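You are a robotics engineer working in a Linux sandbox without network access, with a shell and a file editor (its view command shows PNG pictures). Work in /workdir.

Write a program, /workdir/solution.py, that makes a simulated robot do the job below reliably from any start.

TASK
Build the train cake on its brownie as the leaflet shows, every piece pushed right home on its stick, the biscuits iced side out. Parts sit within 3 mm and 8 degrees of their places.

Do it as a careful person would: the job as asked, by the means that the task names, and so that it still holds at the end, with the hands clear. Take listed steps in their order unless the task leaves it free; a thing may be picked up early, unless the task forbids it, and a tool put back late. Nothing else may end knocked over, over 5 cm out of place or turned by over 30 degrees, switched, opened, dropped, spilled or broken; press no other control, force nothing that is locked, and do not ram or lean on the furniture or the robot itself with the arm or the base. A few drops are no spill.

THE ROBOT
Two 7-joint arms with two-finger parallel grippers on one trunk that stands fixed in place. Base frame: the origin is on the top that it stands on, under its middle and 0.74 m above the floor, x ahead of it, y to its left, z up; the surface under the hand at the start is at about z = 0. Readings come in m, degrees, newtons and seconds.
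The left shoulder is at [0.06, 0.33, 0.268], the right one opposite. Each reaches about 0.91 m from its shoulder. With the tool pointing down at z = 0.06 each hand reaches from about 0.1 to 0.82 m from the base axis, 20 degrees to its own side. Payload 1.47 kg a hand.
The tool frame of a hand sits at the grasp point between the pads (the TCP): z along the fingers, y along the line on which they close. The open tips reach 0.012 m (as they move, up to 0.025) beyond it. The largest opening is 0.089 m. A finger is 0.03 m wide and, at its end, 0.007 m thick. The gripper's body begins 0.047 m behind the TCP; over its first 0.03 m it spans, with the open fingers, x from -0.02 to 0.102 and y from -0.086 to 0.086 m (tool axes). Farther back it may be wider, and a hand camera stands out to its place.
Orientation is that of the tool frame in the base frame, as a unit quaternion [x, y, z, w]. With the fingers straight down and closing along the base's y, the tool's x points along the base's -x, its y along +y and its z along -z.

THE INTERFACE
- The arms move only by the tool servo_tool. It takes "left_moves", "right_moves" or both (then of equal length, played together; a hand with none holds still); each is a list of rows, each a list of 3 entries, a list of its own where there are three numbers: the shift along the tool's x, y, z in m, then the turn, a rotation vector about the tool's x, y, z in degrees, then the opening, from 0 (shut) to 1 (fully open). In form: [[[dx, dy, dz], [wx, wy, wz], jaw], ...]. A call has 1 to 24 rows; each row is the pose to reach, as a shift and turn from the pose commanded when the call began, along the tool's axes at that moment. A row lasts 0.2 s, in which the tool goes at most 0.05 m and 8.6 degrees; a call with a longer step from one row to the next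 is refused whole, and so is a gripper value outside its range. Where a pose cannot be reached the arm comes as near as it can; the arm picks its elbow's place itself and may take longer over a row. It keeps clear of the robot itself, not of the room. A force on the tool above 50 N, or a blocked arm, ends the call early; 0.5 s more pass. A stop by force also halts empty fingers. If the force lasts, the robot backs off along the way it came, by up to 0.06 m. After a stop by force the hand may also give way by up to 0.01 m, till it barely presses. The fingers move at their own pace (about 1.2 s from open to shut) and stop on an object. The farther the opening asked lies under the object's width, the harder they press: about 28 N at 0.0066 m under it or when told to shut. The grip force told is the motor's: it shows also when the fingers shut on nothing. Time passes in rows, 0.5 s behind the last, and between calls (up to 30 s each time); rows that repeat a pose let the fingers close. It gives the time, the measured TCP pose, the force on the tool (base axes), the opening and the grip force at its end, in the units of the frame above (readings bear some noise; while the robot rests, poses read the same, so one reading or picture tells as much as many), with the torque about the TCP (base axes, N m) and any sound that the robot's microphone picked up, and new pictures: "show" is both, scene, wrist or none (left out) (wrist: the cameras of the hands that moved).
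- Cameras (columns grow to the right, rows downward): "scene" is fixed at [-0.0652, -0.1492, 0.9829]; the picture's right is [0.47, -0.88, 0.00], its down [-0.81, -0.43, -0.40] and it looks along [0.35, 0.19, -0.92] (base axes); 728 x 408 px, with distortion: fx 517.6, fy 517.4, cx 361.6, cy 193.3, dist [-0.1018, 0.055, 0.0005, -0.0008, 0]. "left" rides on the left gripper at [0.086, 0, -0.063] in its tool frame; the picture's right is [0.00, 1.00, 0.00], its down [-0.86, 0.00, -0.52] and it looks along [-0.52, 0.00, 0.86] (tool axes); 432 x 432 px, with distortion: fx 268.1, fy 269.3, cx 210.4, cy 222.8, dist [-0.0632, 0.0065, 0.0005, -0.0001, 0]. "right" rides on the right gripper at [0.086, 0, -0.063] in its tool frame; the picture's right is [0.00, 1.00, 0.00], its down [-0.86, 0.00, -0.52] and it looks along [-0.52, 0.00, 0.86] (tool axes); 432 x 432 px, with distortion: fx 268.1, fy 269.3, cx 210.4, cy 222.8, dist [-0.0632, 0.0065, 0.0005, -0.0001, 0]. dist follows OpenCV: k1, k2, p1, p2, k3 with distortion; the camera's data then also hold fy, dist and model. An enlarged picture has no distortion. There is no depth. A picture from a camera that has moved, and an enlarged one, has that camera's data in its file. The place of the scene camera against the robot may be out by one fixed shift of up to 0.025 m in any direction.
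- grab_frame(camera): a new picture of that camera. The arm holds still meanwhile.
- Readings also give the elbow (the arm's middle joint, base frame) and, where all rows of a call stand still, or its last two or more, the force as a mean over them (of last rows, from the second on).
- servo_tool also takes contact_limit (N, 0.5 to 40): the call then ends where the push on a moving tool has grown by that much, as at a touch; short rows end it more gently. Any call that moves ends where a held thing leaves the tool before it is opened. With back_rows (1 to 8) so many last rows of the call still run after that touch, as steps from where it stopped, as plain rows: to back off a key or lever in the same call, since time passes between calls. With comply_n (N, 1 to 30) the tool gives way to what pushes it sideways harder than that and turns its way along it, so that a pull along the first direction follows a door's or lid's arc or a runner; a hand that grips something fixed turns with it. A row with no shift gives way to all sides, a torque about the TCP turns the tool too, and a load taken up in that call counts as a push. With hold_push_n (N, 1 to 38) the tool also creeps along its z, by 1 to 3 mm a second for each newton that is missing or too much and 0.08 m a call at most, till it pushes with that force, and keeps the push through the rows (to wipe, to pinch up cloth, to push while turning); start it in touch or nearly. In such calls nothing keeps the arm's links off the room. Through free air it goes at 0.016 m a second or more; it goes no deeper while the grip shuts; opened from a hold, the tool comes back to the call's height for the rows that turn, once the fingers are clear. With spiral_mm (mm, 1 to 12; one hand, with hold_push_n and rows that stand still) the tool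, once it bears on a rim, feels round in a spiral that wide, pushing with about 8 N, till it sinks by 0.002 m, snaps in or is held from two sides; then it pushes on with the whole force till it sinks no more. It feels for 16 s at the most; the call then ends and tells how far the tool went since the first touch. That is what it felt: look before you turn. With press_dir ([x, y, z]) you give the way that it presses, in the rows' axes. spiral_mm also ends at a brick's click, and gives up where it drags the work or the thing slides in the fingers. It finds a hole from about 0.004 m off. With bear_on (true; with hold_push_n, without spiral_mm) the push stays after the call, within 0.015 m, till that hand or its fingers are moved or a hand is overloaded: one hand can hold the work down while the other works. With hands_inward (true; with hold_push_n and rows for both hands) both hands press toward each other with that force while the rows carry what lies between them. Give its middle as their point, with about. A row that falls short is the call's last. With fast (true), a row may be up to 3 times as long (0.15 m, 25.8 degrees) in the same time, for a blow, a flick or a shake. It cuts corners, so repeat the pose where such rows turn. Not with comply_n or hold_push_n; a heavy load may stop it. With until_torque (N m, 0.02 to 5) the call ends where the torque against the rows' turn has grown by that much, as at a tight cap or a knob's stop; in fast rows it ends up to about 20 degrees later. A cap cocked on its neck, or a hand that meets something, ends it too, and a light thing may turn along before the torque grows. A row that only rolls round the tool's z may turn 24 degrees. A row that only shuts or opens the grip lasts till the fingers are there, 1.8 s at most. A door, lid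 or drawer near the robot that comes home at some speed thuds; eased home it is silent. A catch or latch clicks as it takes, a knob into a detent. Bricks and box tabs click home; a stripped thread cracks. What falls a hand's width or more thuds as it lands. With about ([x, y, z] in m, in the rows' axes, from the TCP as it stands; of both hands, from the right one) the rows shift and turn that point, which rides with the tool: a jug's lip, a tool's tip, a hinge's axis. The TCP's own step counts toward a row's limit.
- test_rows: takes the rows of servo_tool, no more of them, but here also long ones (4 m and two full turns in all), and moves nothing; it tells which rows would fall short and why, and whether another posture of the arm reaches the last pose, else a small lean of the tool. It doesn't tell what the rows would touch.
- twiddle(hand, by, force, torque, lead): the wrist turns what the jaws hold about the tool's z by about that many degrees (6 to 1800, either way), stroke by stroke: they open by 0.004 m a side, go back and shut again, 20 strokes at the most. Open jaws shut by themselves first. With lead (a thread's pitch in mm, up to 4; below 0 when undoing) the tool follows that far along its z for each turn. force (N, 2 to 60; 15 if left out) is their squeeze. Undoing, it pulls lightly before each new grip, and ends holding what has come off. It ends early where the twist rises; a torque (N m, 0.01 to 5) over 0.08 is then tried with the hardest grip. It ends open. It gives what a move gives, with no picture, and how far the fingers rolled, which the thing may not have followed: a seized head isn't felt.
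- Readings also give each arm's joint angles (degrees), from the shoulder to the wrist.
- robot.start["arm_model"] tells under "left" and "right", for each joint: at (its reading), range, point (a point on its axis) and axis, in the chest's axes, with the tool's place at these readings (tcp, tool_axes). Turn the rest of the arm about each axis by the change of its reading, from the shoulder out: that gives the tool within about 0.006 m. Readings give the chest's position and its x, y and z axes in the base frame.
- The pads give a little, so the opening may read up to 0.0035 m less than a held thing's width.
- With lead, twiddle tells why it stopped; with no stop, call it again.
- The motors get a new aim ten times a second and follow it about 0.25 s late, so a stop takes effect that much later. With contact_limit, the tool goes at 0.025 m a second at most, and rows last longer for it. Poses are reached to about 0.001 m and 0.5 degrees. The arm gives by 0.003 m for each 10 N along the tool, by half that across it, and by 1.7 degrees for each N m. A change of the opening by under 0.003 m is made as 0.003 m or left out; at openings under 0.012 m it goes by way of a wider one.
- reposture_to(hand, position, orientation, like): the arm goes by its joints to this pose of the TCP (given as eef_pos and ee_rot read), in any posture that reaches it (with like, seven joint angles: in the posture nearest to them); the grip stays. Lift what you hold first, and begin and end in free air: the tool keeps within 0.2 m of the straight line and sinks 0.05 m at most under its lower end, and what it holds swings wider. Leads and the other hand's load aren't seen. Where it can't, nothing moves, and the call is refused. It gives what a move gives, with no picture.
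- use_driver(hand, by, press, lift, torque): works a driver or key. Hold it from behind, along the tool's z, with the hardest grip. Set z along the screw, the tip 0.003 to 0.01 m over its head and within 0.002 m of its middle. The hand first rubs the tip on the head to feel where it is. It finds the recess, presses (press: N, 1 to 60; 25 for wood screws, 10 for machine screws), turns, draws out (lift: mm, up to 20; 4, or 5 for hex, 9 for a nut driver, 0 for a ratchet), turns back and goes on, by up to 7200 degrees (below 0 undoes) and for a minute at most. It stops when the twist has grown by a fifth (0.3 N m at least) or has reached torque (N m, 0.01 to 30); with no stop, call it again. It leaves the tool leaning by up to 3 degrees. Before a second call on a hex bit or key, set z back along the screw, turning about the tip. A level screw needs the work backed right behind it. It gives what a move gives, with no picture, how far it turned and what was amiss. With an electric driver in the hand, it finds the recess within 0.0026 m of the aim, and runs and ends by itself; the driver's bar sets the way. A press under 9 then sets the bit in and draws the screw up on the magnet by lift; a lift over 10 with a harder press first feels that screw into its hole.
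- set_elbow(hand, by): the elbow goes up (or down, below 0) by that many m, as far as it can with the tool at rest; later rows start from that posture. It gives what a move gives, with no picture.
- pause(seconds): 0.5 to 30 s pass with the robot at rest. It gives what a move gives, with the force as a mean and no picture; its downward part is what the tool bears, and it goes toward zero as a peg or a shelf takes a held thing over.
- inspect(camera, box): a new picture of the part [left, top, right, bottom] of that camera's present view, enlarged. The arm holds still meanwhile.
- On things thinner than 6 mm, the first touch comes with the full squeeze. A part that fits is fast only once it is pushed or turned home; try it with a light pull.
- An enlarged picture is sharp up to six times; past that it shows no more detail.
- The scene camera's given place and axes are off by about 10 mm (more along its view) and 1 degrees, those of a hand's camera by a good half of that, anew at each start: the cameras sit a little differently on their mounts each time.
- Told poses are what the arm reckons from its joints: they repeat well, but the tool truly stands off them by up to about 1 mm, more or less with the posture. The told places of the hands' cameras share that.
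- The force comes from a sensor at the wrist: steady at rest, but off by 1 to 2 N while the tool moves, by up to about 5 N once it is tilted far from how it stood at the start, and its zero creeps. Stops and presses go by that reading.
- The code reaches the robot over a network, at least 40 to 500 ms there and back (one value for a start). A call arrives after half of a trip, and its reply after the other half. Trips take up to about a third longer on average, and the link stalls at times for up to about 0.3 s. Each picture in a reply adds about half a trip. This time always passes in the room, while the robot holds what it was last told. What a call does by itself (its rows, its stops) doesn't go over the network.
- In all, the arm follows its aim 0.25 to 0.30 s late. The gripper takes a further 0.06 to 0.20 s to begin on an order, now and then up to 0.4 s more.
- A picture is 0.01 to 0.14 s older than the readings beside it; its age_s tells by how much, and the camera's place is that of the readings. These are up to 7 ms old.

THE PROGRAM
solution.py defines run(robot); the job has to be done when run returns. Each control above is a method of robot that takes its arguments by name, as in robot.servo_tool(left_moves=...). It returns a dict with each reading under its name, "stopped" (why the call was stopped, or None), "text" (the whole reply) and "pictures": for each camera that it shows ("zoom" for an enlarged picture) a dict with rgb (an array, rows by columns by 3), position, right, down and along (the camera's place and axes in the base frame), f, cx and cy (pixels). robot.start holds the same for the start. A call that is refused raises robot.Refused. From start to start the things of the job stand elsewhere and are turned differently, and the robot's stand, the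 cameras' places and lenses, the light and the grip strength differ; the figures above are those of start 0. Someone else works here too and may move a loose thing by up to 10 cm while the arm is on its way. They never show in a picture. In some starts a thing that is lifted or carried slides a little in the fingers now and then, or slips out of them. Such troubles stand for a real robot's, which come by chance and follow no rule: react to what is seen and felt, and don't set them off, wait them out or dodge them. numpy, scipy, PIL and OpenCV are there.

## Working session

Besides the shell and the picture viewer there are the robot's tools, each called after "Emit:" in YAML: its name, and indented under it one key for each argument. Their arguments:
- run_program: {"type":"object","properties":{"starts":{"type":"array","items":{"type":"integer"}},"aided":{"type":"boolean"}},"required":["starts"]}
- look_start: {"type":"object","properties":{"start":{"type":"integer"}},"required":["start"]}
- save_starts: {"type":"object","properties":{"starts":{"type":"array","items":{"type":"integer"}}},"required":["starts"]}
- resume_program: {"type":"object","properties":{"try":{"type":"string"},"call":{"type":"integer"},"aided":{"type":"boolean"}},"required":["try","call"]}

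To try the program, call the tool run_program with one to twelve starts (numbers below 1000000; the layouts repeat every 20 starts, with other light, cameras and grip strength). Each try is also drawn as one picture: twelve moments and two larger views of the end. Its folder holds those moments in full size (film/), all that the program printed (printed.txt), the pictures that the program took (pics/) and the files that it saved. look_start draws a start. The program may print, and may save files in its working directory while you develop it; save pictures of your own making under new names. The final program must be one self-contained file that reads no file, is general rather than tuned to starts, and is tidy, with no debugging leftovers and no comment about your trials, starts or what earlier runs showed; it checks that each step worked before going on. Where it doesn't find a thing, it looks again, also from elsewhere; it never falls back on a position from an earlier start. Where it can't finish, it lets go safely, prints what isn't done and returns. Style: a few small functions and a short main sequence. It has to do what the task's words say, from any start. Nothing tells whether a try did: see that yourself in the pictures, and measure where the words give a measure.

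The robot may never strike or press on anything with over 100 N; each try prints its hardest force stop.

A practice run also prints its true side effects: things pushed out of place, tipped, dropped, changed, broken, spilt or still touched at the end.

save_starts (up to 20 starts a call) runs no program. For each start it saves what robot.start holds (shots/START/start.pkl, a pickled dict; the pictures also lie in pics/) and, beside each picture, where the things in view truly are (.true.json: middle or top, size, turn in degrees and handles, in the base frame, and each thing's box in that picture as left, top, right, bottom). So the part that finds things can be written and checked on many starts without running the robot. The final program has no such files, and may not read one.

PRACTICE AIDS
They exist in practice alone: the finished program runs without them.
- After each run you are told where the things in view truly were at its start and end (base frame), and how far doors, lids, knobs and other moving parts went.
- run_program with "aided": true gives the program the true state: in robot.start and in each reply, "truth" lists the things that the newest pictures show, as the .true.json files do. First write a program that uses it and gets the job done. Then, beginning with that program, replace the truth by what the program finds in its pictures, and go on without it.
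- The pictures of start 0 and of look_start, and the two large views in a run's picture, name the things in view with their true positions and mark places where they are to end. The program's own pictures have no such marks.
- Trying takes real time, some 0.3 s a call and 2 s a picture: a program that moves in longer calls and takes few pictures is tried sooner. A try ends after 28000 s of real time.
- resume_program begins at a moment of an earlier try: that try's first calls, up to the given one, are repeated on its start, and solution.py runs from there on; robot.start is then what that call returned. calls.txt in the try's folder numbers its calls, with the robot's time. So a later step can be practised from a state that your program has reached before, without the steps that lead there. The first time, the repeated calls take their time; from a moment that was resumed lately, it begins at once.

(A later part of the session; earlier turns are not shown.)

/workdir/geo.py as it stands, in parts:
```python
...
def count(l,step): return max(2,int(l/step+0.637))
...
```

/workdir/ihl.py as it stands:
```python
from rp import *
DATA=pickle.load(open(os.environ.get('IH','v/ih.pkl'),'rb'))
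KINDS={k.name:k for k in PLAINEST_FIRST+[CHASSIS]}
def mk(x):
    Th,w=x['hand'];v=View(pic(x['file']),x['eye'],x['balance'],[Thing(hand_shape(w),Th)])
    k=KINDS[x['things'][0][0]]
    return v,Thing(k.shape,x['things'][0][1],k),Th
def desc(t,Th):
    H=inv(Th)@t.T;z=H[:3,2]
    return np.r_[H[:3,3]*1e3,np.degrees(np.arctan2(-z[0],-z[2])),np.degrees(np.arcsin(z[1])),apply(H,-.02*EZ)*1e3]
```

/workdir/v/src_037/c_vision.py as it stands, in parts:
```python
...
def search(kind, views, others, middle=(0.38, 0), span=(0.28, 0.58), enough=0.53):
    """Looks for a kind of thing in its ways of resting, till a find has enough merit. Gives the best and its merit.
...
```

```bash
cd /workdir && ls runs | grep -E "036|037"; ls runs/036_start37; cat runs/036_start*/printed.txt | head; ls runs/*.* 2>/dev/null | tail -3; for d in runs/036_start*; do echo $d; grep -h EXP $d/log.txt | grep cab | cut -c6-150; done | head -110
```

```text
036_start37
036_start46
036_start48
036_start54
037_start50
037_start51
037_start52
037_start53
037_start56
037_start58
037_start59
037_start63
037_start74
037_start77
037_start88
037_start89
calls.txt
d001.jpg
d002.jpg
dumps.pkl
film
film.png
log.txt
pics
printed.txt
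solution.py
runs/036_start37
EXP cab right a [47.0] 1.5s 47.6/1.9 47.6/2.4 47.6/2.2
EXP cab right a [47.0] 1.4s 47.6/2.4 47.6/2.7 47.6/2.0
EXP cab right a [47.0] 1.4s 47.6/2.2 47.6/2.4 47.6/2.2
EXP cab right a [47.0] 2.2s 47.9/2.1 47.6/2.1 47.6/1.7
EXP cab right a [47.0] 1.4s 47.6/3.2 47.6/2.8 47.6/2.8
EXP cab right b [45.0] 1.7s 45.2/3.8 45.2/3.7 45.2/3.4
EXP cab right b [45.0] 1.4s 46.4/4.1 46.4/3.2 46.4/3.3
EXP cab right b [45.0] 1.6s 45.2/4.3 45.2/4.6 45.2/4.3
EXP cab right b [45.0] 1.5s 46.4/2.8 46.4/3.1 46.1/3.1
EXP cab right b [45.0] 1.6s 46.4/2.8 46.4/3.4 46.4/3.7
EXP cab right c [54.0] 1.4s 54.4/0.0 [45.0] 1.4s 44.4/11.0 46.1/3.0 46.4/2.7
EXP cab right c [54.0] 1.3s 54.1/0.0 [45.0] 1.5s 46.4/2.6 48.5/0.0 47.3/5.4
EXP cab right c [54.0] 1.2s 53.6/0.0 [45.0] 1.5s 46.1/3.0 46.1/3.3 46.1/3.4
EXP cab right c [54.0] 1.2s 54.1/0.1 [45.0] 1.5s 46.4/3.1 46.4/3.1 46.4/3.6
EXP cab right c [54.0] 1.3s 54.4/0.1 [45.0] 2.2s 47.9/7.2 45.2/3.6 45.2/3.1
EXP cab right d [43.0] 1.7s 44.9/3.7 44.9/4.2 44.9/4.0
EXP cab right d [43.0] 1.5s 44.4/5.1 44.4/4.8 44.4/4.6
EXP cab right d [43.0] 2.2s 44.0/5.2 44.0/5.5 44.0/5.7
EXP cab right d [43.0] 1.7s 44.9/4.7 44.9/4.6 44.9/4.3
EXP cab right d [43.0] 1.4s 44.4/5.0 44.4/5.1 44.4/4.4
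EXP cab right e [48.6] 1.4s 48.8/1.7 49.1/1.9 49.1/1.5 [45.4] 1.2s 45.2/3.5 45.2/3.2 45.2/3.1
EXP cab right e [48.6] 1.4s 48.8/1.1 48.8/1.4 48.8/1.3 [45.4] 1.6s 47.9/0.2 46.4/2.3 46.4/2.5
EXP cab right e [48.6] 1.4s 48.8/1.4 48.8/1.2 48.8/0.8 [45.4] 1.3s 45.2/3.0 45.2/3.0 45.2/3.0
EXP cab right e [48.6] 1.7s 47.6/1.3 47.9/1.5 47.9/2.1 [45.4] 1.3s 46.1/3.3 46.1/3.0 46.1/2.7
EXP cab right e [48.6] 2.1s 48.8/1.2 48.8/0.9 48.8/1.4 [45.4] 1.2s 45.2/3.5 45.2/3.1 45.2/3.7
runs/036_start46
EXP cab right a [47.0] 1.5s 46.5/2.6 46.5/2.7 46.5/2.9
EXP cab right a [47.0] 1.5s 45.5/2.7 45.5/2.9 45.5/2.3
EXP cab right a [47.0] 1.2s 47.6/2.1 47.3/2.0 47.3/1.5
EXP cab right a [47.0] 1.5s 45.5/2.4 45.5/2.6 45.5/2.8
EXP cab right a [47.0] 1.2s 47.3/2.3 47.3/2.0 47.3/2.4
EXP cab right b [45.0] 2.2s 46.5/1.6 45.5/6.6 45.1/1.7
EXP cab right b [45.0] 1.5s 43.7/3.9 43.7/3.7 43.7/3.9
EXP cab right b [45.0] 1.3s 45.1/2.2 45.5/2.3 45.5/2.6
EXP cab right b [45.0] 1.4s 44.1/3.5 44.1/3.9 44.1/3.5
EXP cab right b [45.0] 1.5s 44.1/3.1 44.1/2.5 44.1/2.4
EXP cab right c [54.0] 1.0s 53.9/0.0 [45.0] 1.3s 45.5/1.8 45.5/2.1 45.5/2.6
EXP cab right c [54.0] 1.2s 53.6/0.2 [45.0] 1.1s 45.5/1.8 45.5/2.2 45.5/1.7
EXP cab right c [54.0] 1.1s 54.2/0.1 [45.0] 1.2s 44.1/3.4 43.7/3.0 43.7/3.8
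EXP cab right c [54.0] 1.2s 53.6/0.1 [45.0] 1.3s 45.5/2.0 45.5/1.6 45.5/1.9
EXP cab right c [54.0] 1.3s 54.2/0.0 [45.0] 1.3s 43.7/3.0 43.7/2.9 43.7/3.1
EXP cab right d [43.0] 1.5s 43.7/3.2 43.7/2.9 43.7/2.7
EXP cab right d [43.0] 1.4s 43.7/2.8 43.7/2.9 43.7/2.9
EXP cab right d [43.0] 1.5s 44.1/2.4 44.1/3.0 44.1/3.5
EXP cab right d [43.0] 1.5s 44.1/3.1 44.1/3.4 44.1/3.1
EXP cab right d [43.0] 1.5s 41.6/4.9 41.6/5.1 41.6/4.5
EXP cab right e [48.6] 1.0s 48.6/0.7 49.3/0.5 48.6/0.8 [45.4] 1.5s 45.5/1.4 45.5/1.2 45.5/1.7
EXP cab right e [48.6] 1.4s 48.6/1.5 48.6/1.2 48.6/0.9 [45.4] 1.5s 46.5/1.6 46.5/4.1 45.8/2.7
EXP cab right e [48.6] 1.3s 49.3/0.8 49.3/1.3 49.3/0.3 [45.4] 1.1s 44.1/3.2 44.1/1.8 44.1/2.7
EXP cab right e [48.6] 2.0s 48.3/0.0 48.6/1.4 48.6/1.6 [45.4] 1.8s 45.5/1.8 45.5/1.0 45.5/1.6
EXP cab right e [48.6] 1.2s 49.3/1.5 49.3/1.0 48.6/1.0 [45.4] 1.0s 44.1/2.9 44.1/2.9 44.1/2.8
runs/036_start48
EXP cab right a [47.0] 1.2s 47.9/1.8 47.9/2.2 47.9/1.9
EXP cab right a [47.0] 1.2s 47.9/2.1 47.9/2.0 47.9/2.4
EXP cab right a [47.0] 1.2s 47.9/1.8 47.9/1.6 47.9/2.1
EXP cab right a [47.0] 1.3s 47.9/2.0 47.9/2.2 47.9/1.7
EXP cab right a [47.0] 1.2s 47.9/2.0 47.9/1.9 47.9/1.8
EXP cab right b [45.0] 1.2s 46.4/3.5 46.4/3.3 46.4/2.6
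EXP cab right b [45.0] 1.9s 47.9/6.9 47.6/0.5 54.4/0.1
EXP cab right b [45.0] 1.3s 46.1/2.7 46.1/2.2 46.1/2.1
EXP cab right b [45.0] 1.2s 46.1/2.1 46.1/1.4 46.1/1.8
EXP cab right b [45.0] 1.2s 46.1/2.3 46.1/2.0 46.1/2.0
EXP cab right c [54.0] 1.2s 54.1/0.1 [45.0] 1.3s 46.1/2.5 46.1/2.0 46.1/2.3
EXP cab right c [54.0] 1.0s 54.1/0.0 [45.0] 1.4s 46.1/2.4 46.1/2.3 46.1/2.2
EXP cab right c [54.0] 1.2s 54.1/0.0 [45.0] 1.2s 46.1/2.2 46.1/2.3 46.1/2.3
EXP cab right c [54.0] 1.2s 54.1/0.0 [45.0] 1.0s 46.1/2.1 46.1/1.6 46.1/2.3
EXP cab right c [54.0] 1.2s 54.1/0.1 [45.0] 1.3s 46.1/1.4 46.1/1.3 46.1/1.8
EXP cab right d [43.0] 1.5s 44.4/3.3 44.4/2.9 44.4/3.4
EXP cab right d [43.0] 2.0s 45.6/0.1 43.2/0.1 44.0/1.8
EXP cab right d [43.0] 1.5s 44.0/2.5 44.0/2.3 44.0/2.1
EXP cab right d [43.0] 1.7s 41.1/13.9 44.4/2.8 44.0/2.1
EXP cab right d [43.0] 1.4s 44.0/1.7 44.0/1.5 44.0/1.8
EXP cab right e [48.6] 1.2s 49.1/0.3 49.1/0.4 49.1/0.1 [45.4] 1.3s 45.6/1.3 45.6/2.0 45.6/2.0
EXP cab right e [48.6] 1.3s 48.8/0.1 48.8/0.4 48.8/0.3 [45.4] 1.4s 44.9/2.0 44.9/1.6 44.9/1.5
EXP cab right e [48.6] 1.2s 48.8/0.4 48.8/0.6 48.8/0.9 [45.4] 1.4s 45.2/1.1 45.6/1.7 45.2/1.9
EXP cab right e [48.6] 1.3s 48.5/0.6 48.5/0.4 48.5/0.2 [45.4] 1.3s 49.6/0.1 46.1/1.8 46.1/1.6
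EXP cab right e [48.6] 1.2s 49.1/0.5 49.1/0.9 49.1/0.1 [45.4] 1.3s 45.2/1.3 45.6/1.2 45.6/1.8
runs/036_start54
EXP cab right a [47.0] 1.7s 47.7/2.2 47.7/1.8 47.7/1.9
EXP cab right a [47.0] 1.5s 47.7/3.4 47.7/3.2 47.7/2.5
EXP cab right a [47.0] 1.5s 47.7/2.4 47.7/2.6 47.7/2.3
EXP cab right a [47.0] 1.7s 47.7/2.4 47.7/2.5 47.7/2.5
EXP cab right a [47.0] 2.3s 50.8/1.1 47.7/2.4 47.7/1.6
EXP cab right b [45.0] 1.7s 44.3/5.0 44.3/5.5 44.3/4.8
EXP cab right b [45.0] 2.6s 45.9/5.1 45.3/2.4 45.3/2.7
EXP cab right b [45.0] 1.5s 44.0/5.0 44.0/4.9 44.0/4.5
EXP cab right b [45.0] 1.6s 45.9/2.3 46.5/3.3 46.5/3.3
EXP cab right b [45.0] 1.6s 44.0/4.2 44.0/4.5 44.0/4.6
EXP cab right c [54.0] 1.4s 53.9/0.0 [45.0] 1.5s 45.9/3.1 45.9/2.7 45.9/3.4
EXP cab right c [54.0] 1.3s 53.9/0.0 [45.0] 1.5s 45.9/3.0 45.9/3.1 45.9/3.2
EXP cab right c [54.0] 1.3s 53.9/0.0 [45.0] 1.5s 44.3/4.0 44.3/3.5 44.3/3.9
EXP cab right c [54.0] 1.3s 54.2/0.0 [45.0] 1.5s 44.0/4.4 44.0/4.3 44.0/4.3
EXP cab right c [54.0] 1.3s 53.9/0.1 [45.0] 1.7s 45.9/2.8 45.9/2.2 45.9/2.9
EXP cab right d [43.0] 2.1s 52.4/0.1 38.4/14.8 39.1/15.7
EXP cab right d [43.0] 1.7s 41.5/5.2 41.5/4.8 41.5/4.7
EXP cab right d [43.0] 1.7s 43.7/2.7 43.7/3.7 43.7/2.8
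EXP cab right d [43.0] 1.7s 44.0/3.0 44.0/3.3 44.0/3.0
EXP cab right d [43.0] 1.7s 44.0/2.8 44.0/3.0 44.0/2.4
EXP cab right e [48.6] 1.5s 48.7/0.7 48.7/0.2 48.7/0.0 [45.4] 1.9s 51.5/1.3 45.0/1.8 45.0/1.5
EXP cab right e [48.6] 1.5s 48.7/0.6 48.7/0.6 48.7/0.4 [45.4] 1.6s 45.3/2.1 45.3/1.6 45.3/1.6
EXP cab right e [48.6] 1.5s 49.3/0.1 49.3/0.0 49.3/0.0 [45.4] 1.7s 50.5/0.8 45.6/1.8 45.6/1.8
EXP cab right e [48.6] 1.5s 48.7/0.3 48.7/0.1 48.7/0.6 [45.4] 2.0s 45.6/2.8 45.6/1.3 45.6/1.9
EXP cab right e [48.6] 1.5s 48.7/0.8 48.7/0.8 48.7/0.4 [45.4] 1.8s 54.2/0.8 45.9/1.6 45.9/1.8
```

```bash
cd /workdir && for s in 50 51 58 63 74; do echo "--- $s"; awk '/===== boiler [0-9]/{p=1} /===== boiler door/{p=0} p' runs/037_start$s/log.txt | grep -v "flips\|(d[0-9]\|confirm\|  out " | cut -c1-200 | head -34; done
```

```text
--- 50
 887 ===== boiler 465.40 524.60
 903   recheck boiler 0.90 @[379.4 130.6 32.0] d<[-0.5 0.0 -0.5] [1.0 0.4 0.7]>
 921   search boiler 0.76 @[379.6 130.6 31.9]
 931   recheck boiler 0.90 @[379.5 130.6 32.0] d<[-0.2 0.0 0.1] [-0.2 0.2 0.1]>
1011   search boiler 0 None
1030   recheck boiler 0.89 @[379.8 130.8 32.0] d<[0.2 0.2 0.1] [-0.8 0.4 0.1]>
1031 plan left 1.38 grasp 0.00 strain [0.1 1.2] crowd [0.0 0.0] checks 5 <[372.4 133.3 42.5] az -19 lean 0 to -65> <[296.3 -86.8 91.2] az 179 lean 0 to 59>
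1043   grip 4.80 50.00 1.10
1050 TROUBLE stopped in row 5 (left hand): the held thing left the tool; the commanded pose is now the measured one
1072   recheck boiler 0.90 @[363.8 136.2 32.1] d<[-8.9 2.8 2.1] [-0.1 -1.1 162.0]>
1091   search boiler 0.76 @[379.0 131.5 32.4]
1101   recheck boiler 0.90 @[378.9 131.4 32.1] d<[-0.1 -0.0 -0.3] [0.3 -0.0 0.1]>
1184   search boiler 0 None
1202   recheck boiler 0.89 @[379.1 131.4 32.3] d<[0.2 -0.0 -0.1] [-0.6 0.2 -0.1]>
1203 plan left 1.38 grasp 0.00 strain [0.1 1.2] crowd [0.0 0.0] checks 5 <[371.7 133.9 42.7] az -18 lean 0 to 118> <[296.3 -86.8 91.2] az 179 lean 0 to 59>
1213   grip 4.80 49.70 1.10
1218   in hand 0.80 12 @[8.6 0.0 23.2] d<[0.4 0.0 12.3] [0.1 -3.7 0.0]> 1.00
1219 plan left 1.37 grasp 0 strain [1.4] crowd [0.0] checks 2 <[298.5 -87.0 103.3] az 179 lean 4 to -6>
1229   in hand 0.30 12 @[9.3 0.2 19.8] d<[0.8 0.2 -1.7] [0.8 12.3 -0.2]> 0.00
1233 TROUBLE the boiler is not to be seen in the fingers
1242   recheck boiler 0.00 @[296.6 -86.6 30.0] d<[0.0 0.0 0.0] [0.0 0.0 0.0]>
1262   search boiler 0 None
1262   recheck boiler 0.00 @[296.6 -86.6 30.0] d<[0.0 0.0 0.0] [0.0 0.0 0.0]>
1344   search boiler 0.58 @[300.1 120.3 35.7]
1366   recheck boiler 0.88 @[300.0 120.4 34.9] d<[-0.0 0.1 -0.8] [3.2 -0.0 0.5]>
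1367 plan left 2.06 grasp 0.00 strain [0.2 1.7] crowd [0.0 0.2] checks 8 <[292.3 119.8 45.4] az -4 lean 7 to -85> <[296.2 -89.5 90.8] az 179 lean 15 to -91>
1379   grip 4.80 49.70 1.80
1384   in hand 0.76 12 @[8.6 -0.1 14.0] d<[0.4 -0.0 3.9] [0.0 -0.4 -0.5]> 0.90
1385 plan left 1.74 grasp 0 strain [1.7] crowd [0.0] checks 2 <[297.0 -90.4 94.2] az 179 lean 15 to -89>
1399   in hand 0.80 12 @[8.4 0.3 14.8] d<[-0.1 0.4 0.9] [0.0 0.3 0.1]> 1.00
1401   base 0.87 @[320.1 -88.6 69.4] d<[-1.0 -1.3 0.3] [0.0 -0.1 -0.2]>
1405   in hand 0.78 12 @[8.4 0.5 14.9] d<[0.0 0.2 0.1] [0.0 0.1 -0.0]> 1.50
1406   base 0.89 @[319.8 -88.3 69.3] d<[-0.2 0.3 -0.1] [0.0 -0.1 0.0]>
1440   felt to -3
--- 51
 906 ===== boiler 450.50 508.90
 924   recheck boiler 0.89 @[282.1 253.7 32.7] d<[0.5 -0.7 0.0] [-0.6 -0.3 -0.6]>
 937   search boiler 0.75 @[281.9 253.8 33.8]
 947   recheck boiler 0.84 @[282.1 253.6 32.6] d<[0.2 -0.3 -1.1] [1.1 -1.3 -0.8]>
1022   search boiler 0 None
1042   recheck boiler 0.89 @[281.6 253.8 32.8] d<[-0.3 0.1 -1.1] [1.0 -0.2 -0.0]>
1043 plan left 1.78 grasp 0.70 strain [0.0 0.1] crowd [0.0 1.0] checks 23 <[288.8 250.6 48.2] az -23 lean 1 to -102> <[225.4 61.4 95.9] az -1 lean 0 to 78>
1055   grip 4.80 49.70 1.10
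1060   in hand 0.83 12 @[-7.9 1.1 19.0] d<[0.7 1.2 3.3] [0.3 -0.5 0.3]> 0.70
1061 plan left 0.13 grasp 0 strain [0.1] crowd [0.0] checks 2 <[225.3 62.7 99.5] az -0 lean 1 to 133>
1072   in hand 0.26 12 @[-0.7 1.2 22.4] d<[7.2 -0.2 2.8] [-0.2 4.5 -2.3]> 0.00
1076 TROUBLE the boiler is not to be seen in the fingers
1086   recheck boiler 0.00 @[225.4 61.7 30.0] d<[0.0 0.0 0.0] [0.0 0.0 0.0]>
1101   search boiler 0 None
1101   recheck boiler 0.00 @[225.4 61.7 30.0] d<[0.0 0.0 0.0] [0.0 0.0 0.0]>
1178   search boiler 0 None
1178   recheck boiler 0.00 @[225.4 61.7 30.0] d<[0.0 0.0 0.0] [0.0 0.0 0.0]>
1195   search boiler 0 None
1195   recheck boiler 0.00 @[225.4 61.7 30.0] d<[0.0 0.0 0.0] [0.0 0.0 0.0]>
1208   search boiler 0 None
1208 TROUBLE the boiler is not to be seen
1210   recheck boiler 0.00 @[225.4 61.7 30.0] d<[0.0 0.0 0.0] [0.0 0.0 0.0]>
1224   search boiler 0 None
1224   recheck boiler 0.00 @[225.4 61.7 30.0] d<[0.0 0.0 0.0] [0.0 0.0 0.0]>
1303   search boiler 0 None
1303   recheck boiler 0.00 @[225.4 61.7 30.0] d<[0.0 0.0 0.0] [0.0 0.0 0.0]>
1321   search boiler 0 None
1321   recheck boiler 0.00 @[225.4 61.7 30.0] d<[0.0 0.0 0.0] [0.0 0.0 0.0]>
1335   search boiler 0 None
1335 TROUBLE the boiler is not to be seen
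1337   recheck boiler 0.00 @[225.4 61.7 30.0] d<[0.0 0.0 0.0] [0.0 0.0 0.0]>
1351   search boiler 0 None
1351   recheck boiler 0.00 @[225.4 61.7 30.0] d<[0.0 0.0 0.0] [0.0 0.0 0.0]>
1427   search boiler 0 None
--- 58
 869 ===== boiler 462.70 519.80
 886   recheck boiler 0.85 @[391.4 86.9 32.0] d<[0.1 0.0 -0.2] [0.4 1.8 179.7]>
 905   search boiler 0.71 @[391.3 86.9 32.8]
 916   recheck boiler 0.87 @[391.3 86.7 32.0] d<[-0.0 -0.2 -0.7] [-0.1 0.1 -0.2]>
 917 plan left 1.36 grasp 0.00 strain [0.5 0.8] crowd [0.0 0.0] checks 9 <[396.1 85.0 42.2] az -19 lean 15 to 161> <[309.6 -122.9 89.9] az 4 lean 15 to -177>
 930   grip 4.80 49.60 0.90
 936   in hand 0.30 12 @[-9.1 -0.0 3.2] d<[-1.1 0.2 -4.3] [-0.5 -9.0 1.4]> 0.00
 939 TROUBLE the boiler is not to be seen in the fingers
 960   recheck boiler 0.88 @[395.8 85.9 32.2] d<[11.8 -3.5 2.2] [-0.2 0.1 161.2]>
 961 plan left 1.37 grasp 0.00 strain [0.5 0.8] crowd [0.0 0.0] checks 9 <[400.6 84.2 42.3] az -19 lean 15 to 161> <[309.6 -122.9 89.9] az 4 lean 15 to -177>
 973   grip 4.80 50.00 1.30
 978   in hand 0.31 12 @[-5.3 -0.1 4.8] d<[2.5 -0.1 -3.3] [-0.2 -7.0 0.4]> 0.00
 982 TROUBLE the boiler is not to be seen in the fingers
1003   recheck boiler 0.86 @[403.9 83.5 31.8] d<[15.4 -5.2 1.9] [-0.8 -0.4 159.9]>
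1004 plan left 1.40 grasp 0.00 strain [0.5 0.8] crowd [0.0 0.0] checks 9 <[408.7 81.7 41.9] az -20 lean 16 to 161> <[309.6 -122.9 89.9] az 4 lean 15 to -177>
1016   grip 4.80 49.60 0.80
1023 TROUBLE stopped in row 9 (left hand): the held thing left the tool; the commanded pose is now the measured one
1045   recheck boiler 0.87 @[416.6 75.9 32.0] d<[19.8 -10.1 2.0] [-0.5 -0.1 156.8]>
1065   search boiler 0.70 @[416.3 75.8 32.6]
1077   recheck boiler 0.87 @[416.6 75.8 32.2] d<[0.3 -0.1 -0.5] [0.3 -0.1 -0.3]>
1158   search boiler 0 None
1176   recheck boiler 0.89 @[416.6 75.7 32.0] d<[0.3 -0.2 -0.6] [0.6 -0.0 -0.1]>
1177 plan left 1.40 grasp 0.00 strain [0.5 0.8] crowd [0.0 0.0] checks 9 <[421.3 73.6 42.1] az -23 lean 15 to 158> <[309.6 -122.9 89.9] az 4 lean 15 to -177>
1188   grip 4.80 49.60 1.40
1193   in hand 0.37 12 @[-11.2 1.3 20.6] d<[-3.7 1.2 9.6] [0.4 15.7 -1.1]> 0.60
1197 TROUBLE the boiler is not to be seen in the fingers
1219   recheck boiler 0.85 @[435.1 65.2 33.2] d<[25.2 -12.9 2.1] [12.2 2.7 156.0]>
1220 plan left 1.77 grasp 0.56 strain [0.3 0.8] crowd [0.0 0.0] checks 11 <[430.4 68.0 44.1] az -23 lean 8 to 128> <[297.6 -123.7 90.0] az 4 lean 15 to -177>
1232   grip 4.80 49.60 0.80
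1236   in hand 0.90 5 @[-0.4 0.0 31.3] d<[-4.8 0.0 21.4] [0.4 -15.8 -0.1]> 1.20
1237 plan left 1.98 grasp 0 strain [2.0] crowd [0.0] checks 2 <[288.8 -123.9 107.0] az 4 lean 31 to -177>
1244   in hand 0.18 12 @[0.0 0.1 31.4] d<[0.4 0.1 0.2] [-0.1 -0.7 0.2]> 0.20
1244 TROUBLE the boiler is not to be seen in the fingers
1254   recheck boiler 0.00 @[312.0 -123.0 30.0] d<[0.0 0.0 0.0] [0.0 0.0 0.0]>
--- 63
 866 ===== boiler 424.00 480.50
 883   recheck boiler 0.86 @[339.7 161.8 32.4] d<[-0.3 -0.2 -0.1] [-0.8 0.2 -0.1]>
 890 plan right 1.75 grasp 0.00 strain [1.5 0.2] crowd [0.0 0.0] checks 10 <[347.6 161.4 42.8] az 177 lean 0 to 70> <[258.3 29.1 91.0] az 6 lean 0 to -56>
 905   grip 4.80 49.90 0.90
 910 TROUBLE stopped in row 6 (right hand): the held thing left the tool; the commanded pose is now the measured one
 936   recheck boiler 0.87 @[339.8 161.0 32.5] d<[8.0 -1.8 2.5] [0.1 -0.3 177.2]>
 954   search boiler 0.73 @[339.4 161.1 32.5]
 964   recheck boiler 0.86 @[339.8 161.1 32.4] d<[0.3 0.0 -0.0] [-0.2 -0.2 -0.2]>
 971 plan right 1.76 grasp 0.00 strain [1.5 0.2] crowd [0.0 0.0] checks 10 <[347.6 160.8 42.9] az 177 lean 1 to 80> <[258.3 29.1 91.0] az 6 lean 0 to -56>
 985   grip 4.80 49.90 0.90
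 990 TROUBLE stopped in row 6 (right hand): the held thing left the tool; the commanded pose is now the measured one
1017   recheck boiler 0.86 @[343.1 161.0 32.6] d<[10.5 -1.0 2.6] [0.2 1.0 176.9]>
1024 plan right 1.78 grasp 0.00 strain [1.5 0.2] crowd [0.0 0.0] checks 10 <[351.0 160.7 43.0] az 177 lean 1 to 78> <[258.3 29.1 91.0] az 6 lean 0 to -56>
1038   grip 4.80 49.90 0.90
1045   in hand 0.78 12 @[8.9 -0.2 22.7] d<[0.6 -0.2 12.1] [-0.6 0.0 0.5]> 0.60
1047 plan right 0.23 grasp 0 strain [0.2] crowd [0.0] checks 2 <[257.3 28.7 103.1] az 6 lean 1 to -98>
1056   in hand 0.31 12 @[12.9 0.1 17.5] d<[4.2 0.1 -4.4] [0.1 4.8 -0.2]> 0.00
1060 TROUBLE the boiler is not to be seen in the fingers
1069   recheck boiler 0.00 @[274.3 29.8 30.0] d<[0.0 0.0 0.0] [0.0 0.0 0.0]>
1088   search boiler 0.73 @[346.9 158.8 31.9]
1100   recheck boiler 0.88 @[346.5 158.8 32.4] d<[-0.4 0.0 0.5] [-2.3 0.2 0.1]>
1107 plan right 1.73 grasp 0.00 strain [1.5 0.2] crowd [0.0 0.0] checks 10 <[354.4 158.2 42.8] az 175 lean 0 to 76> <[258.3 29.1 91.0] az 6 lean 0 to -56>
1117 TROUBLE the boiler has been moved
1136   recheck boiler 0.00 @[345.3 158.3 32.7] d<[-1.2 -0.1 0.2] [-0.0 0.5 2.6]>
1153   search boiler 0.68 @[349.2 225.7 34.5]
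1164   recheck boiler 0.80 @[348.9 225.9 34.8] d<[-0.4 0.2 0.3] [-0.1 0.1 0.1]>
1238   search boiler 0 None
1256   recheck boiler 0.79 @[349.1 225.6 35.3] d<[-0.1 -0.1 0.8] [0.3 0.1 -0.1]>
1270   search boiler 0 None
1287   recheck boiler 0.82 @[349.2 226.0 34.7] d<[-0.0 0.3 0.2] [0.2 0.2 0.0]>
1301   search boiler 0 None
1301 TROUBLE the boiler is not to be seen
1315   recheck boiler 0.80 @[349.2 226.0 35.0] d<[-0.0 0.3 0.5] [0.2 0.1 0.2]>
1332   search boiler 0.71 @[364.3 227.9 34.7]
--- 74
1101 ===== boiler 604.40 526.30
1132   recheck boiler 0.88 @[362.0 151.9 32.5] d<[0.6 -0.2 0.5] [-0.5 -0.2 -0.1]>
1160   search boiler 0.74 @[361.8 152.0 32.5]
1170   recheck boiler 0.88 @[361.9 151.9 32.6] d<[0.1 -0.0 0.1] [1.4 -0.3 -0.2]>
1250   search boiler 0 None
1269   recheck boiler 0.88 @[361.7 151.7 32.4] d<[-0.1 -0.2 -0.0] [1.1 -0.1 -0.2]>
1281   recheck brownie 0.77 @[282.0 28.3 68.8] d<[8.4 1.3 0.3] [0.3 -0.1 -0.0]>
1282 plan left 1.59 grasp 0.00 strain [0.1 1.0] crowd [0.4 0.0] checks 5 <[353.9 152.5 42.9] az -6 lean 1 to -93> <[257.0 28.2 90.9] az 180 lean 0 to -107>
1294   grip 4.80 50.00 1.80
1307 TROUBLE stopped in row 10 (left hand): the held thing left the tool; the commanded pose is now the measured one
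1308 plan left 0.35 grasp 0 strain [0.3] crowd [0.0] checks 2 <[479.9 377.2 44.8] az 90 lean 0 to -156>
1324   felt to -6
1338   recheck boiler 0.00 @[478.8 384.7 20.7] d<[0.0 0.0 0.0] [0.0 0.0 0.0]>
1357   search boiler 0.63 @[348.0 170.9 34.2]
1367   recheck boiler 0.80 @[348.0 172.0 35.1] d<[0.0 0.8 0.8] [0.1 0.9 -2.2]>
1445   search boiler 0 None
1463   recheck boiler 0.77 @[363.5 170.0 34.8] d<[-0.1 0.6 0.4] [-2.1 -0.1 177.6]>
1464 plan left 1.17 grasp 0.00 strain [0.1 1.0] crowd [0.0 0.0] checks 4 <[355.7 170.9 45.2] az -7 lean 0 to -148> <[257.0 28.2 90.9] az 180 lean 0 to -107>
1474   grip 4.80 49.60 1.50
1481   in hand 0.73 12 @[8.6 -0.1 11.6] d<[0.9 -0.1 0.7] [0.4 -0.0 -0.0]> 0.90
1482 plan left 1.06 grasp 0 strain [1.0] crowd [0.0] checks 2 <[257.7 28.3 92.1] az 180 lean 1 to -95>
1496   in hand 0.76 12 @[8.3 0.5 16.9] d<[-0.3 0.6 5.2] [0.4 -0.1 0.1]> 0.50
1499   base 0.65 @[282.0 27.8 69.2] d<[0.0 -0.5 0.5] [-0.1 -0.0 -0.0]>
1504   in hand 0.78 12 @[8.3 0.5 17.3] d<[0.0 -0.0 0.9] [-0.2 0.1 0.0]> 0.40
1506   base 0.59 @[281.8 28.0 69.5] d<[-0.1 0.2 0.3] [-0.0 -0.0 0.0]>
1522   felt to 15.40
1526 plan left 1.05 grasp 0 strain [1.0] crowd [0.0] checks 2 <[257.2 27.4 98.5] az 180 lean 1 to -105>
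1531   in hand 0.74 12 @[8.5 0.2 12.2] d<[0.1 -0.3 -5.2] [0.2 -0.2 0.0]> 1.20
1533   base 0.64 @[281.7 27.7 69.5] d<[-0.1 -0.3 -0.0] [0.0 0.0 -0.1]>
1537   in hand 0.78 12 @[8.3 0.5 14.4] d<[-0.2 0.4 2.2] [0.1 0.1 -0.0]> 0.80
1539   base 0.60 @[281.9 27.9 69.4] d<[0.2 0.2 -0.1] [-0.0 0.0 0.0]>
1553   felt to 18.40
1557 plan left 1.05 grasp 0 strain [1.0] crowd [0.0] checks 2 <[257.4 27.2 95.4] az 180 lean 1 to -90>
1563   in hand 0.75 12 @[8.7 0.3 13.3] d<[0.4 -0.3 -1.1] [-0.2 -0.2 0.1]> 0.90
```

```bash
cd /workdir && python3 - <<'E'
import glob,re
import numpy as np
for want in ('boiler','cab'):
  rows=[]
  for f in sorted(glob.glob('runs/03[4-7]_start*/log.txt')):
    step=None;cur=None
    for l in open(f):
        t=l[5:].split()
        if not t: continue
        if t[0]=='=====': step=' '.join(t[1:-2]);cur=None
        if step==want:
            if t[0]=='grip':
                if cur is None or cur['h'] or cur['o']: cur=dict(f=f[5:-8],h=[],o=[],d=[]);rows.append(cur)
                cur['ask']=t[1];cur['w']=t[2]
            if t[0]=='in' and cur is not None:
                m=re.search(r'd<\[(\S+) (\S+) (\S+)\] \[(\S+) (\S+) (\S+)\]',l);cur['d'].append('%s/%s'%(m[3],m[5]));cur['h'].append(float(t[-1]))
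            if t[0]=='out' and cur is not None: cur['o'].append(float(t[t.index('g')+1]))
  rows=[r for r in rows if r['h']]
  for r in sorted(rows,key=lambda r:np.mean(r['h']+r['o'])): print(want,r['f'],r['ask'],r['w'],'%.1f'%np.mean(r['h']+r['o']),*r['d'][:4])
E
```

```text
boiler 034_start48 9.80 44.90 0.0 13.8/11.9
boiler 037_start58 4.80 49.60 0.0 -4.3/-9.0
boiler 037_start58 4.80 50.00 0.0 -3.3/-7.0
boiler 037_start74 4.80 50.00 0.0 17.5/-7.7
boiler 034_start46 6.60 48.60 0.1 6.3/-4.8
boiler 037_start63 4.80 49.60 0.1 11.8/-1.8
boiler 037_start63 4.80 49.60 0.1 13.2/-1.8
boiler 037_start63 4.80 49.60 0.1 8.5/-2.1
boiler 037_start74 4.80 50.00 0.1 22.8/-2.8
boiler 037_start63 4.80 49.90 0.3 12.1/0.0 -4.4/4.8
boiler 037_start51 4.80 49.70 0.3 3.3/-0.5 2.8/4.5
boiler 037_start50 4.80 49.70 0.5 12.3/-3.7 -1.7/12.3
boiler 037_start58 4.80 49.60 0.6 9.6/15.7
boiler 037_start58 4.80 49.60 0.7 21.4/-15.8 0.2/-0.7
boiler 037_start77 4.80 49.60 1.0 8.6/15.0 -0.3/-0.1 -0.1/0.1
boiler 037_start74 4.80 49.60 1.2 8.3/14.9 3.1/1.0 1.6/0.8 1.7/0.9
boiler 037_start52 4.80 50.00 1.2 3.6/-0.2 0.1/0.0 0.0/0.1
boiler 037_start74 4.80 49.60 1.2 0.7/-0.0 5.2/-0.1 0.9/0.1 -5.2/-0.2
boiler 034_start48 6.60 48.80 1.2 5.6/0.1 0.3/-0.2 0.4/0.2
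boiler 037_start56 4.80 49.60 1.2 7.6/0.5 -0.0/-0.1 0.2/0.0
boiler 037_start74 4.80 50.00 1.3 4.7/-0.1 2.9/0.2 0.4/-0.0 -4.4/-0.1
boiler 037_start74 4.80 49.10 1.3 6.4/12.8 0.3/1.2 0.0/0.3 -3.5/0.4
boiler 037_start74 4.80 50.00 1.4 -1.1/-31.7
boiler 037_start88 4.80 49.70 1.5 7.5/-0.1 -0.3/0.2 0.3/-0.1
boiler 037_start53 4.80 49.60 1.5 7.0/0.2 2.3/-0.1 -0.1/0.0
boiler 037_start50 4.80 49.70 1.5 3.9/-0.4 0.9/0.3 0.1/0.1
boiler 037_start89 4.80 49.70 1.6 2.0/-0.1 0.5/-0.0 0.3/0.2
boiler 037_start58 4.80 47.60 1.9 8.6/15.0 0.2/0.1 0.1/-0.0
boiler 037_start59 4.80 48.00 1.9 8.4/14.6 0.1/0.2 -0.1/-0.1
boiler 035_start69 6.60 47.90 2.1 3.1/-0.5 2.7/0.3 -0.2/-0.0
boiler 035_start57 6.60 48.60 2.1 5.4/15.1 1.9/-0.1 0.2/0.0
boiler 034_start34 6.60 48.00 2.2 0.9/-0.2 3.7/0.1 -0.3/0.0
boiler 035_start47 6.60 48.50 2.3 5.1/15.1 2.7/-0.2 0.3/0.1
boiler 034_start46 6.60 46.50 2.8 2.9/14.5 1.0/0.2 0.5/0.1
boiler 035_start44 6.60 48.10 2.8 0.0/0.1 -0.2/0.1 -0.0/0.0
boiler 034_start49 6.60 47.60 2.8 -0.6/-0.1 0.6/0.2 0.6/0.0
boiler 035_start55 6.60 47.60 3.0 -0.3/0.0 -0.0/-0.1 -0.2/0.3
boiler 035_start68 9.80 46.00 3.6 -0.5/-0.3 3.1/0.1 0.2/0.1
boiler 034_start39 9.80 45.90 3.7 -0.3/0.0 -0.4/-0.0 0.2/0.1
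boiler 035_start40 9.80 45.80 3.7 -0.4/-0.5 -0.0/0.2 -0.2/-0.1
boiler 035_start54 9.80 44.00 3.9 -1.6/-0.2 0.4/0.1 -0.2/0.0
boiler 035_start65 9.80 45.50 4.0 0.1/-0.2 -0.3/0.0 0.1/-0.0
boiler 034_start35 9.80 43.20 4.0 -0.2/0.1 -0.3/0.0 0.3/-0.0
boiler 034_start38 9.80 45.90 4.4 0.0/0.2 -0.3/-0.0 -0.1/0.1
boiler 035_start41 9.80 45.50 4.4 4.0/13.3 -0.8/0.1 0.3/0.0
boiler 034_start36 9.80 45.60 4.4 -0.7/-0.3 0.2/0.3 -0.1/-0.0
boiler 034_start37 9.80 44.40 4.5 -1.0/-0.3 -0.1/-0.2 0.3/-0.0
boiler 034_start32 9.80 45.60 4.5 -0.5/-0.2 -0.3/-0.1 -0.0/0.0
boiler 035_start43 9.80 45.90 4.5 -0.0/0.2 -1.4/-0.4 0.3/0.1
boiler 034_start31 9.80 45.50 4.5 -0.1/-0.0 -0.2/-0.0 -0.3/-0.0 -0.1/-0.1
boiler 034_start33 9.80 46.40 4.7 -0.5/-0.1 0.3/0.2 -0.2/-0.0
boiler 035_start42 9.80 44.00 4.9 -0.6/-0.1 -0.0/0.0 -0.1/-0.1
cab 037_start77 4.80 47.60 1.2 1.2/-0.0 0.4/0.1 0.1/-0.2
cab 037_start58 4.80 47.60 1.3 0.3/0.1 -0.3/-0.1 0.3/0.1
cab 037_start50 4.80 47.50 1.4 0.2/-0.0 0.5/-0.1 -0.1/0.2
cab 037_start53 4.80 47.60 1.4 -0.1/-0.1 -0.0/0.1 0.4/0.2
cab 037_start89 4.80 47.60 1.4 0.6/-0.0 0.6/-0.1 0.4/0.2
cab 037_start88 4.80 47.60 1.5 0.3/0.1 -0.3/0.1 0.1/0.2
cab 037_start52 4.80 48.10 1.6 1.0/0.2 0.0/0.0 -0.4/0.1
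cab 037_start56 4.80 47.90 1.6 0.4/-0.2 -0.2/0.1 0.3/0.2
cab 035_start68 6.60 46.40 2.2 0.3/0.1 -0.6/0.4 0.3/-0.0
cab 034_start33 6.60 46.80 2.3 0.9/0.1 0.0/-0.2 -0.0/0.2
cab 034_start49 6.60 46.10 2.4 0.8/0.2 -0.4/-0.1 0.0/0.0
cab 035_start40 6.60 45.80 2.4 0.2/0.0 -0.5/0.0 0.2/0.0
cab 035_start44 6.60 45.50 2.4 0.4/-0.1 -0.4/0.0 -0.1/0.2
cab 034_start36 6.60 46.00 2.5 0.7/-0.0 -0.2/-0.0 -0.3/-0.0
cab 034_start32 6.60 45.90 2.6 0.5/0.0 -0.1/-0.0 -0.2/0.0
cab 037_start59 4.80 46.00 2.6 0.2/-0.3 0.1/0.0 -0.2/0.0
cab 035_start41 6.60 45.90 2.6 5.9/0.3 -0.2/-0.2 0.1/-0.4
cab 034_start39 6.60 46.50 2.6 0.2/0.0 -0.2/-0.1 -0.0/-0.1
cab 034_start31 6.60 46.00 2.7 0.4/-0.0 -0.3/0.0 -0.0/-0.0
cab 034_start37 6.60 46.10 2.8 0.3/-0.0 -0.5/-0.1 0.3/0.1
cab 035_start69 6.60 45.60 2.8 -0.2/-0.1 0.0/-0.1 0.0/0.4
cab 034_start34 6.60 46.00 2.8 -0.3/-0.1 3.6/0.2 -0.0/-0.1
cab 035_start47 6.60 46.00 2.8 0.4/0.1 -0.1/-0.0 -0.1/0.1
cab 034_start46 9.80 43.00 3.2 0.4/0.0 -0.3/0.2 -0.2/-0.0
cab 035_start55 6.60 45.60 3.3 0.3/-0.0 0.1/0.1 -0.2/0.3
cab 034_start38 6.60 44.50 3.4 0.1/-0.2 -0.0/0.1 0.2/0.0
cab 034_start48 9.80 43.20 3.6 0.3/-0.3 -0.2/0.0 0.1/0.1
cab 035_start42 9.80 43.50 3.6 0.2/-0.6 -0.0/-0.1 0.1/0.2
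cab 034_start35 6.60 44.90 3.6 -0.1/0.1 0.1/-0.2 -0.3/0.2
cab 035_start43 9.80 44.00 3.9 0.3/-0.2 -0.4/-0.0 0.2/0.1
cab 035_start57 9.80 44.50 4.0 0.4/-0.1 -0.4/0.2 0.5/0.0
cab 035_start65 9.80 43.00 4.2 -0.2/-0.3 0.4/0.1 -0.1/0.4
```

```bash
cd /workdir && python3 - <<'E'
import glob,re
import numpy as np
for f in sorted(glob.glob('runs/0[23]*_start*/log.txt')):
    step=None;plan=None
    for l in open(f):
        t=l[5:].split()
        if not t: continue
        if t[0]=='=====': step=' '.join(t[1:-2]);plan=None
        if step=='boiler':
            if t[0]=='plan' and l.count('<')==2: plan=re.findall(r'az (\S+) lean (\S+) to (\S+)>',l)[0];g=t[4]
            if t[0]=='in' and plan:
                m=re.search(r'd<\[(\S+) (\S+) (\S+)\] \[(\S+) (\S+) (\S+)\]',l)
                az,lean,to=map(float,plan)
                if lean>5 and m: print(f[5:-8],'along %.0f across %.0f'%(lean*np.cos(np.radians(to-az)),lean*np.sin(np.radians(to-az))),g,m.groups(),t[-1])
                plan=None
E
cat t36.py; cat t34.py; cat ihall.py
```

```text
024_start1 along -15 across 0 0.00 ('-3.1', '0.4', '7.9', '0.4', '15.0', '-0.2') 2.00
024_start6 along -15 across -1 0.00 ('0.7', '-0.9', '-0.0', '-1.2', '-1.4', '-0.1') 3.90
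024_start7 along -15 across -0 0.00 ('-3.0', '0.0', '6.7', '-0.0', '14.9', '0.1') 2.00
034_start38 along -15 across 1 0.00 ('-0.1', '0.1', '0.0', '0.2', '0.2', '-0.3') 4.40
034_start39 along -15 across 0 0.00 ('0.1', '1.2', '-0.3', '0.1', '0.0', '0.3') 3.30
034_start46 along -15 across -1 0.00 ('-9.2', '-1.0', '6.3', '-0.5', '-4.8', '0.6') 0.10
034_start46 along -15 across 1 0.00 ('-0.4', '-0.2', '2.9', '-0.1', '14.5', '0.1') 2.80
035_start41 along -15 across 0 0.00 ('-0.7', '-0.9', '4.0', '-0.4', '13.3', '-0.5') 3.60
035_start47 along -15 across -0 0.00 ('-1.7', '1.3', '5.1', '0.3', '15.1', '-0.2') 2.20
035_start57 along -15 across 0 0.00 ('-1.5', '-0.8', '5.4', '-0.1', '15.1', '0.3') 2.00
037_start50 along 1 across -7 0.00 ('0.4', '-0.0', '3.9', '0.0', '-0.4', '-0.5') 0.90
037_start58 along -15 across 0 0.00 ('-1.1', '0.2', '-4.3', '-0.5', '-9.0', '1.4') 0.00
037_start58 along -15 across 0 0.00 ('2.5', '-0.1', '-3.3', '-0.2', '-7.0', '0.4') 0.00
037_start58 along -15 across -0 0.00 ('-3.7', '1.2', '9.6', '0.4', '15.7', '-1.1') 0.60
037_start58 along -7 across 4 0.56 ('-4.8', '0.0', '21.4', '0.4', '-15.8', '-0.1') 1.20
037_start58 along -15 across -0 0.00 ('-4.1', '-0.3', '8.6', '-0.1', '15.0', '-0.2') 1.50
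037_start59 along -15 across 0 0.00 ('-4.4', '0.2', '8.4', '0.0', '14.6', '-0.5') 2.00
037_start63 along -15 across 1 0.00 ('-1.7', '0.4', '11.8', '-0.1', '-1.8', '0.6') 0.10
037_start63 along -15 across -0 0.00 ('-1.9', '-0.2', '13.2', '-0.2', '-1.8', '0.9') 0.10
037_start63 along -15 across 0 0.00 ('-0.6', '-0.5', '8.5', '-0.2', '-2.1', '0.2') 0.10
037_start74 along -15 across 0 0.00 ('-2.0', '0.2', '6.4', '-0.0', '12.8', '0.1') 1.20
037_start74 along -15 across 0 0.00 ('-2.2', '0.0', '8.3', '-0.0', '14.9', '-0.2') 0.70
037_start74 along -15 across 1 0.00 ('-4.3', '0.3', '17.5', '1.3', '-7.7', '-3.0') 0.00
037_start74 along -15 across 1 0.00 ('2.5', '0.2', '-1.1', '-0.4', '-31.7', '0.9') 1.40
037_start77 along -15 across -0 0.00 ('-2.5', '-0.2', '8.6', '0.3', '15.0', '-0.2') 0.80
from t14 import *
import t14
def chain(sc,p,st):
    out=[]
    for _ in range(3):
        start=taking(sc,p)
        for short in st.shorts:
            end=seating(sc,p,st,short)
            if plan:=choose(sc,start,end): return out+['SEAT short %g '%short+desc(plan,(start,end))]
        if plan:=choose_laying(sc,p,start): out.append('lay');p.T=plan.places[1]
        else: break
    return out+['FAIL']
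for n in map(int,sys.argv[2:]):
    for k in map(int,sys.argv[1].split(',')):
        try: sc,p,st=scene(n,k);t=time.time()
        except ValueError: continue
        print(n,np.round(sc.train[0].T[:2,3]*1e3),st.name,' -> '.join(chain(sc,p,st)),'%.0fs'%(time.time()-t),flush=True)
"""replay in-hand sequences of any kind; prints change from the grip's prior"""
from ihl import *
import functools
@functools.lru_cache
def dumps(run): return pickle.load(open(f'runs/{run}/dumps.pkl','rb'))
def others_of(x):
    D=dumps(x['run'])
    for n in (x['n']+1,x['n']-1,x['n']-2,x['n']-3):
        if n in D and D[n]['others']:
            return [Thing(KINDS[k].shape,T,KINDS[k]) for k,T in D[n]['others']+D[n]['things'] if k in KINDS and np.linalg.norm(T[:3,3]-x['things'][0][1][:3,3])>.01 and (k!=x['things'][0][0] or n>x['n'])]
    return []
class FakeArm:
    def gripping(s): return True
    def get(s,n): return s.opening if n=='opening' else 0
    def look(s,p): return s.view
class FakeScene:
    def others(s): return s.o
LOG=[]
def note(*a): LOG.append(a)
dump=lambda *a:None
import dev;dev.note=note;dev.dump=dump
arm,scene,last=FakeArm(),FakeScene(),None;ims=[]
which=sys.argv[1];show_=[int(a) for a in sys.argv[2:]]
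rows=[];jumps=[];oldj=[]
for i,x in enumerate(DATA):
    if not x['things'][0][0].startswith(which): continue
    v,t,Th=mk(x)
    if x['run']<'037':
        b=np.mean([y['told'][:3,3]-apply(y['hand'][0],CAMERA) for y in dumps(x['run']).values() if np.allclose(y['eye'],x['eye'])],0);v.T=pose(-b)@v.T;t.T=pose(-b)@t.T
    arm.view,arm.T,arm.opening,scene.o=v,Th,x['hand'][1],others_of(x)
    H=inv(Th)@t.T
    if (x['run'],x['seq'])!=last:
        last=x['run'],x['seq'];d=np.array(re.findall(r'-?\d+\.\d',x['line'].split('d<')[1])[:6],float)
        arm.held=pose(H[:3,3]-d[:3]*MM,Rotation.from_rotvec(-np.radians(d[3:])).as_matrix()@H[:3,:3]);H0=arm.held.copy()
        arm.load=t.at(Th@arm.held);arm.width=min(t.kind.grasps,key=lambda g:abs(g.width-arm.opening-.003*t.kind.soft)).width
        rows.append(['%-12s g%3.0f'%(x['run'],np.degrees(np.arctan2(-Th[2,0],-Th[2,2]))),0]);prev=oldprev=H0
    try: sight_load(scene,arm)
    except Trouble as e: rows[-1][0]+=' | %d lost'%i;continue
    dn=(arm.held-H0)[:3,3]*1e3;do=(H-H0)[:3,3]*1e3;a=np.degrees(rotvec(arm.held[:3,:3]@H0[:3,:3].T))[1]
    jumps.append(apart(arm.held,prev)[0]*1e3);oldj.append(apart(H,oldprev)[0]*1e3);prev,oldprev=arm.held,H
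    rows[-1][0]+=' | %4d %.2f %4.1f %4.1f %3.0f (%4.1f %4.1f)'%(i,LOG[-1][1],dn[0],dn[2],a,do[0],do[2]);rows[-1][1]=max(rows[-1][1],np.linalg.norm(dn),np.linalg.norm(do),abs(a)/3)
    if i in show_:
        im=overlay(v,[arm.load],others=scene.o)[...,::-1];im=cv2.resize(im,(500,500));cv2.putText(im,str(i),(5,25),0,.8,(0,0,255),2);ims.append(im)
for r,m in rows:
    if m>float(os.environ.get('TH',2.2)) or 'lost' in r: print(r)
print(len(rows),'seqs; jump percentiles 50/80/95 new',np.percentile(jumps,[50,80,95]),'old',np.percentile(oldj,[50,80,95]))
if ims:
    while len(ims)%3: ims.append(ims[0]*0)
    cv2.imwrite('v/m.jpg',np.vstack([np.hstack(ims[i:i+3]) for i in range(0,len(ims),3)]))
"""collect in-hand views of gumdrop/funnel"""
from rp import *
out=[]
for d in sorted(glob.glob('runs/03[45]_start*')):
    if not os.path.exists(d+'/dumps.pkl') or d[5:8] in('027','028','029','031','032','033'): continue
    D=pickle.load(open(d+'/dumps.pkl','rb'));L=open(d+'/log.txt').read().split('\n')
    J=[(f,json.load(open(f))) for f in sorted(glob.glob(d+'/pics/*zoom.json'),key=lambda f:int(os.path.basename(f).split('_')[0]))]
    k=0;seq=0;n0=len(out)
    for i,l in enumerate(L):
        if '  grip' in l: seq+=1
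        m=re.match(r'\s+\(d(\d+)\)',l)
        if not m: continue
        n=int(m[1]);x=D.get(n)
        if x is None or 'eye' not in x: continue
        hit=[j for j in range(k,len(J)) if abs(J[j][1]['f']-x['f'])<.01 and np.abs(np.array(J[j][1]['position'])-x['told'][:3,3]).max()<1e-6]
        if not hit: continue
        k=hit[0]
        if 'in hand' in L[i-1]:
            out.append(dict(run=d[5:],n=n,seq=seq,file=J[k][0][:-5]+'.png',line=L[i-1],prev=L[i-2],**x))
    print(d,len(out)-n0)
pickle.dump(out,open('v/ihall.pkl','wb'))
```

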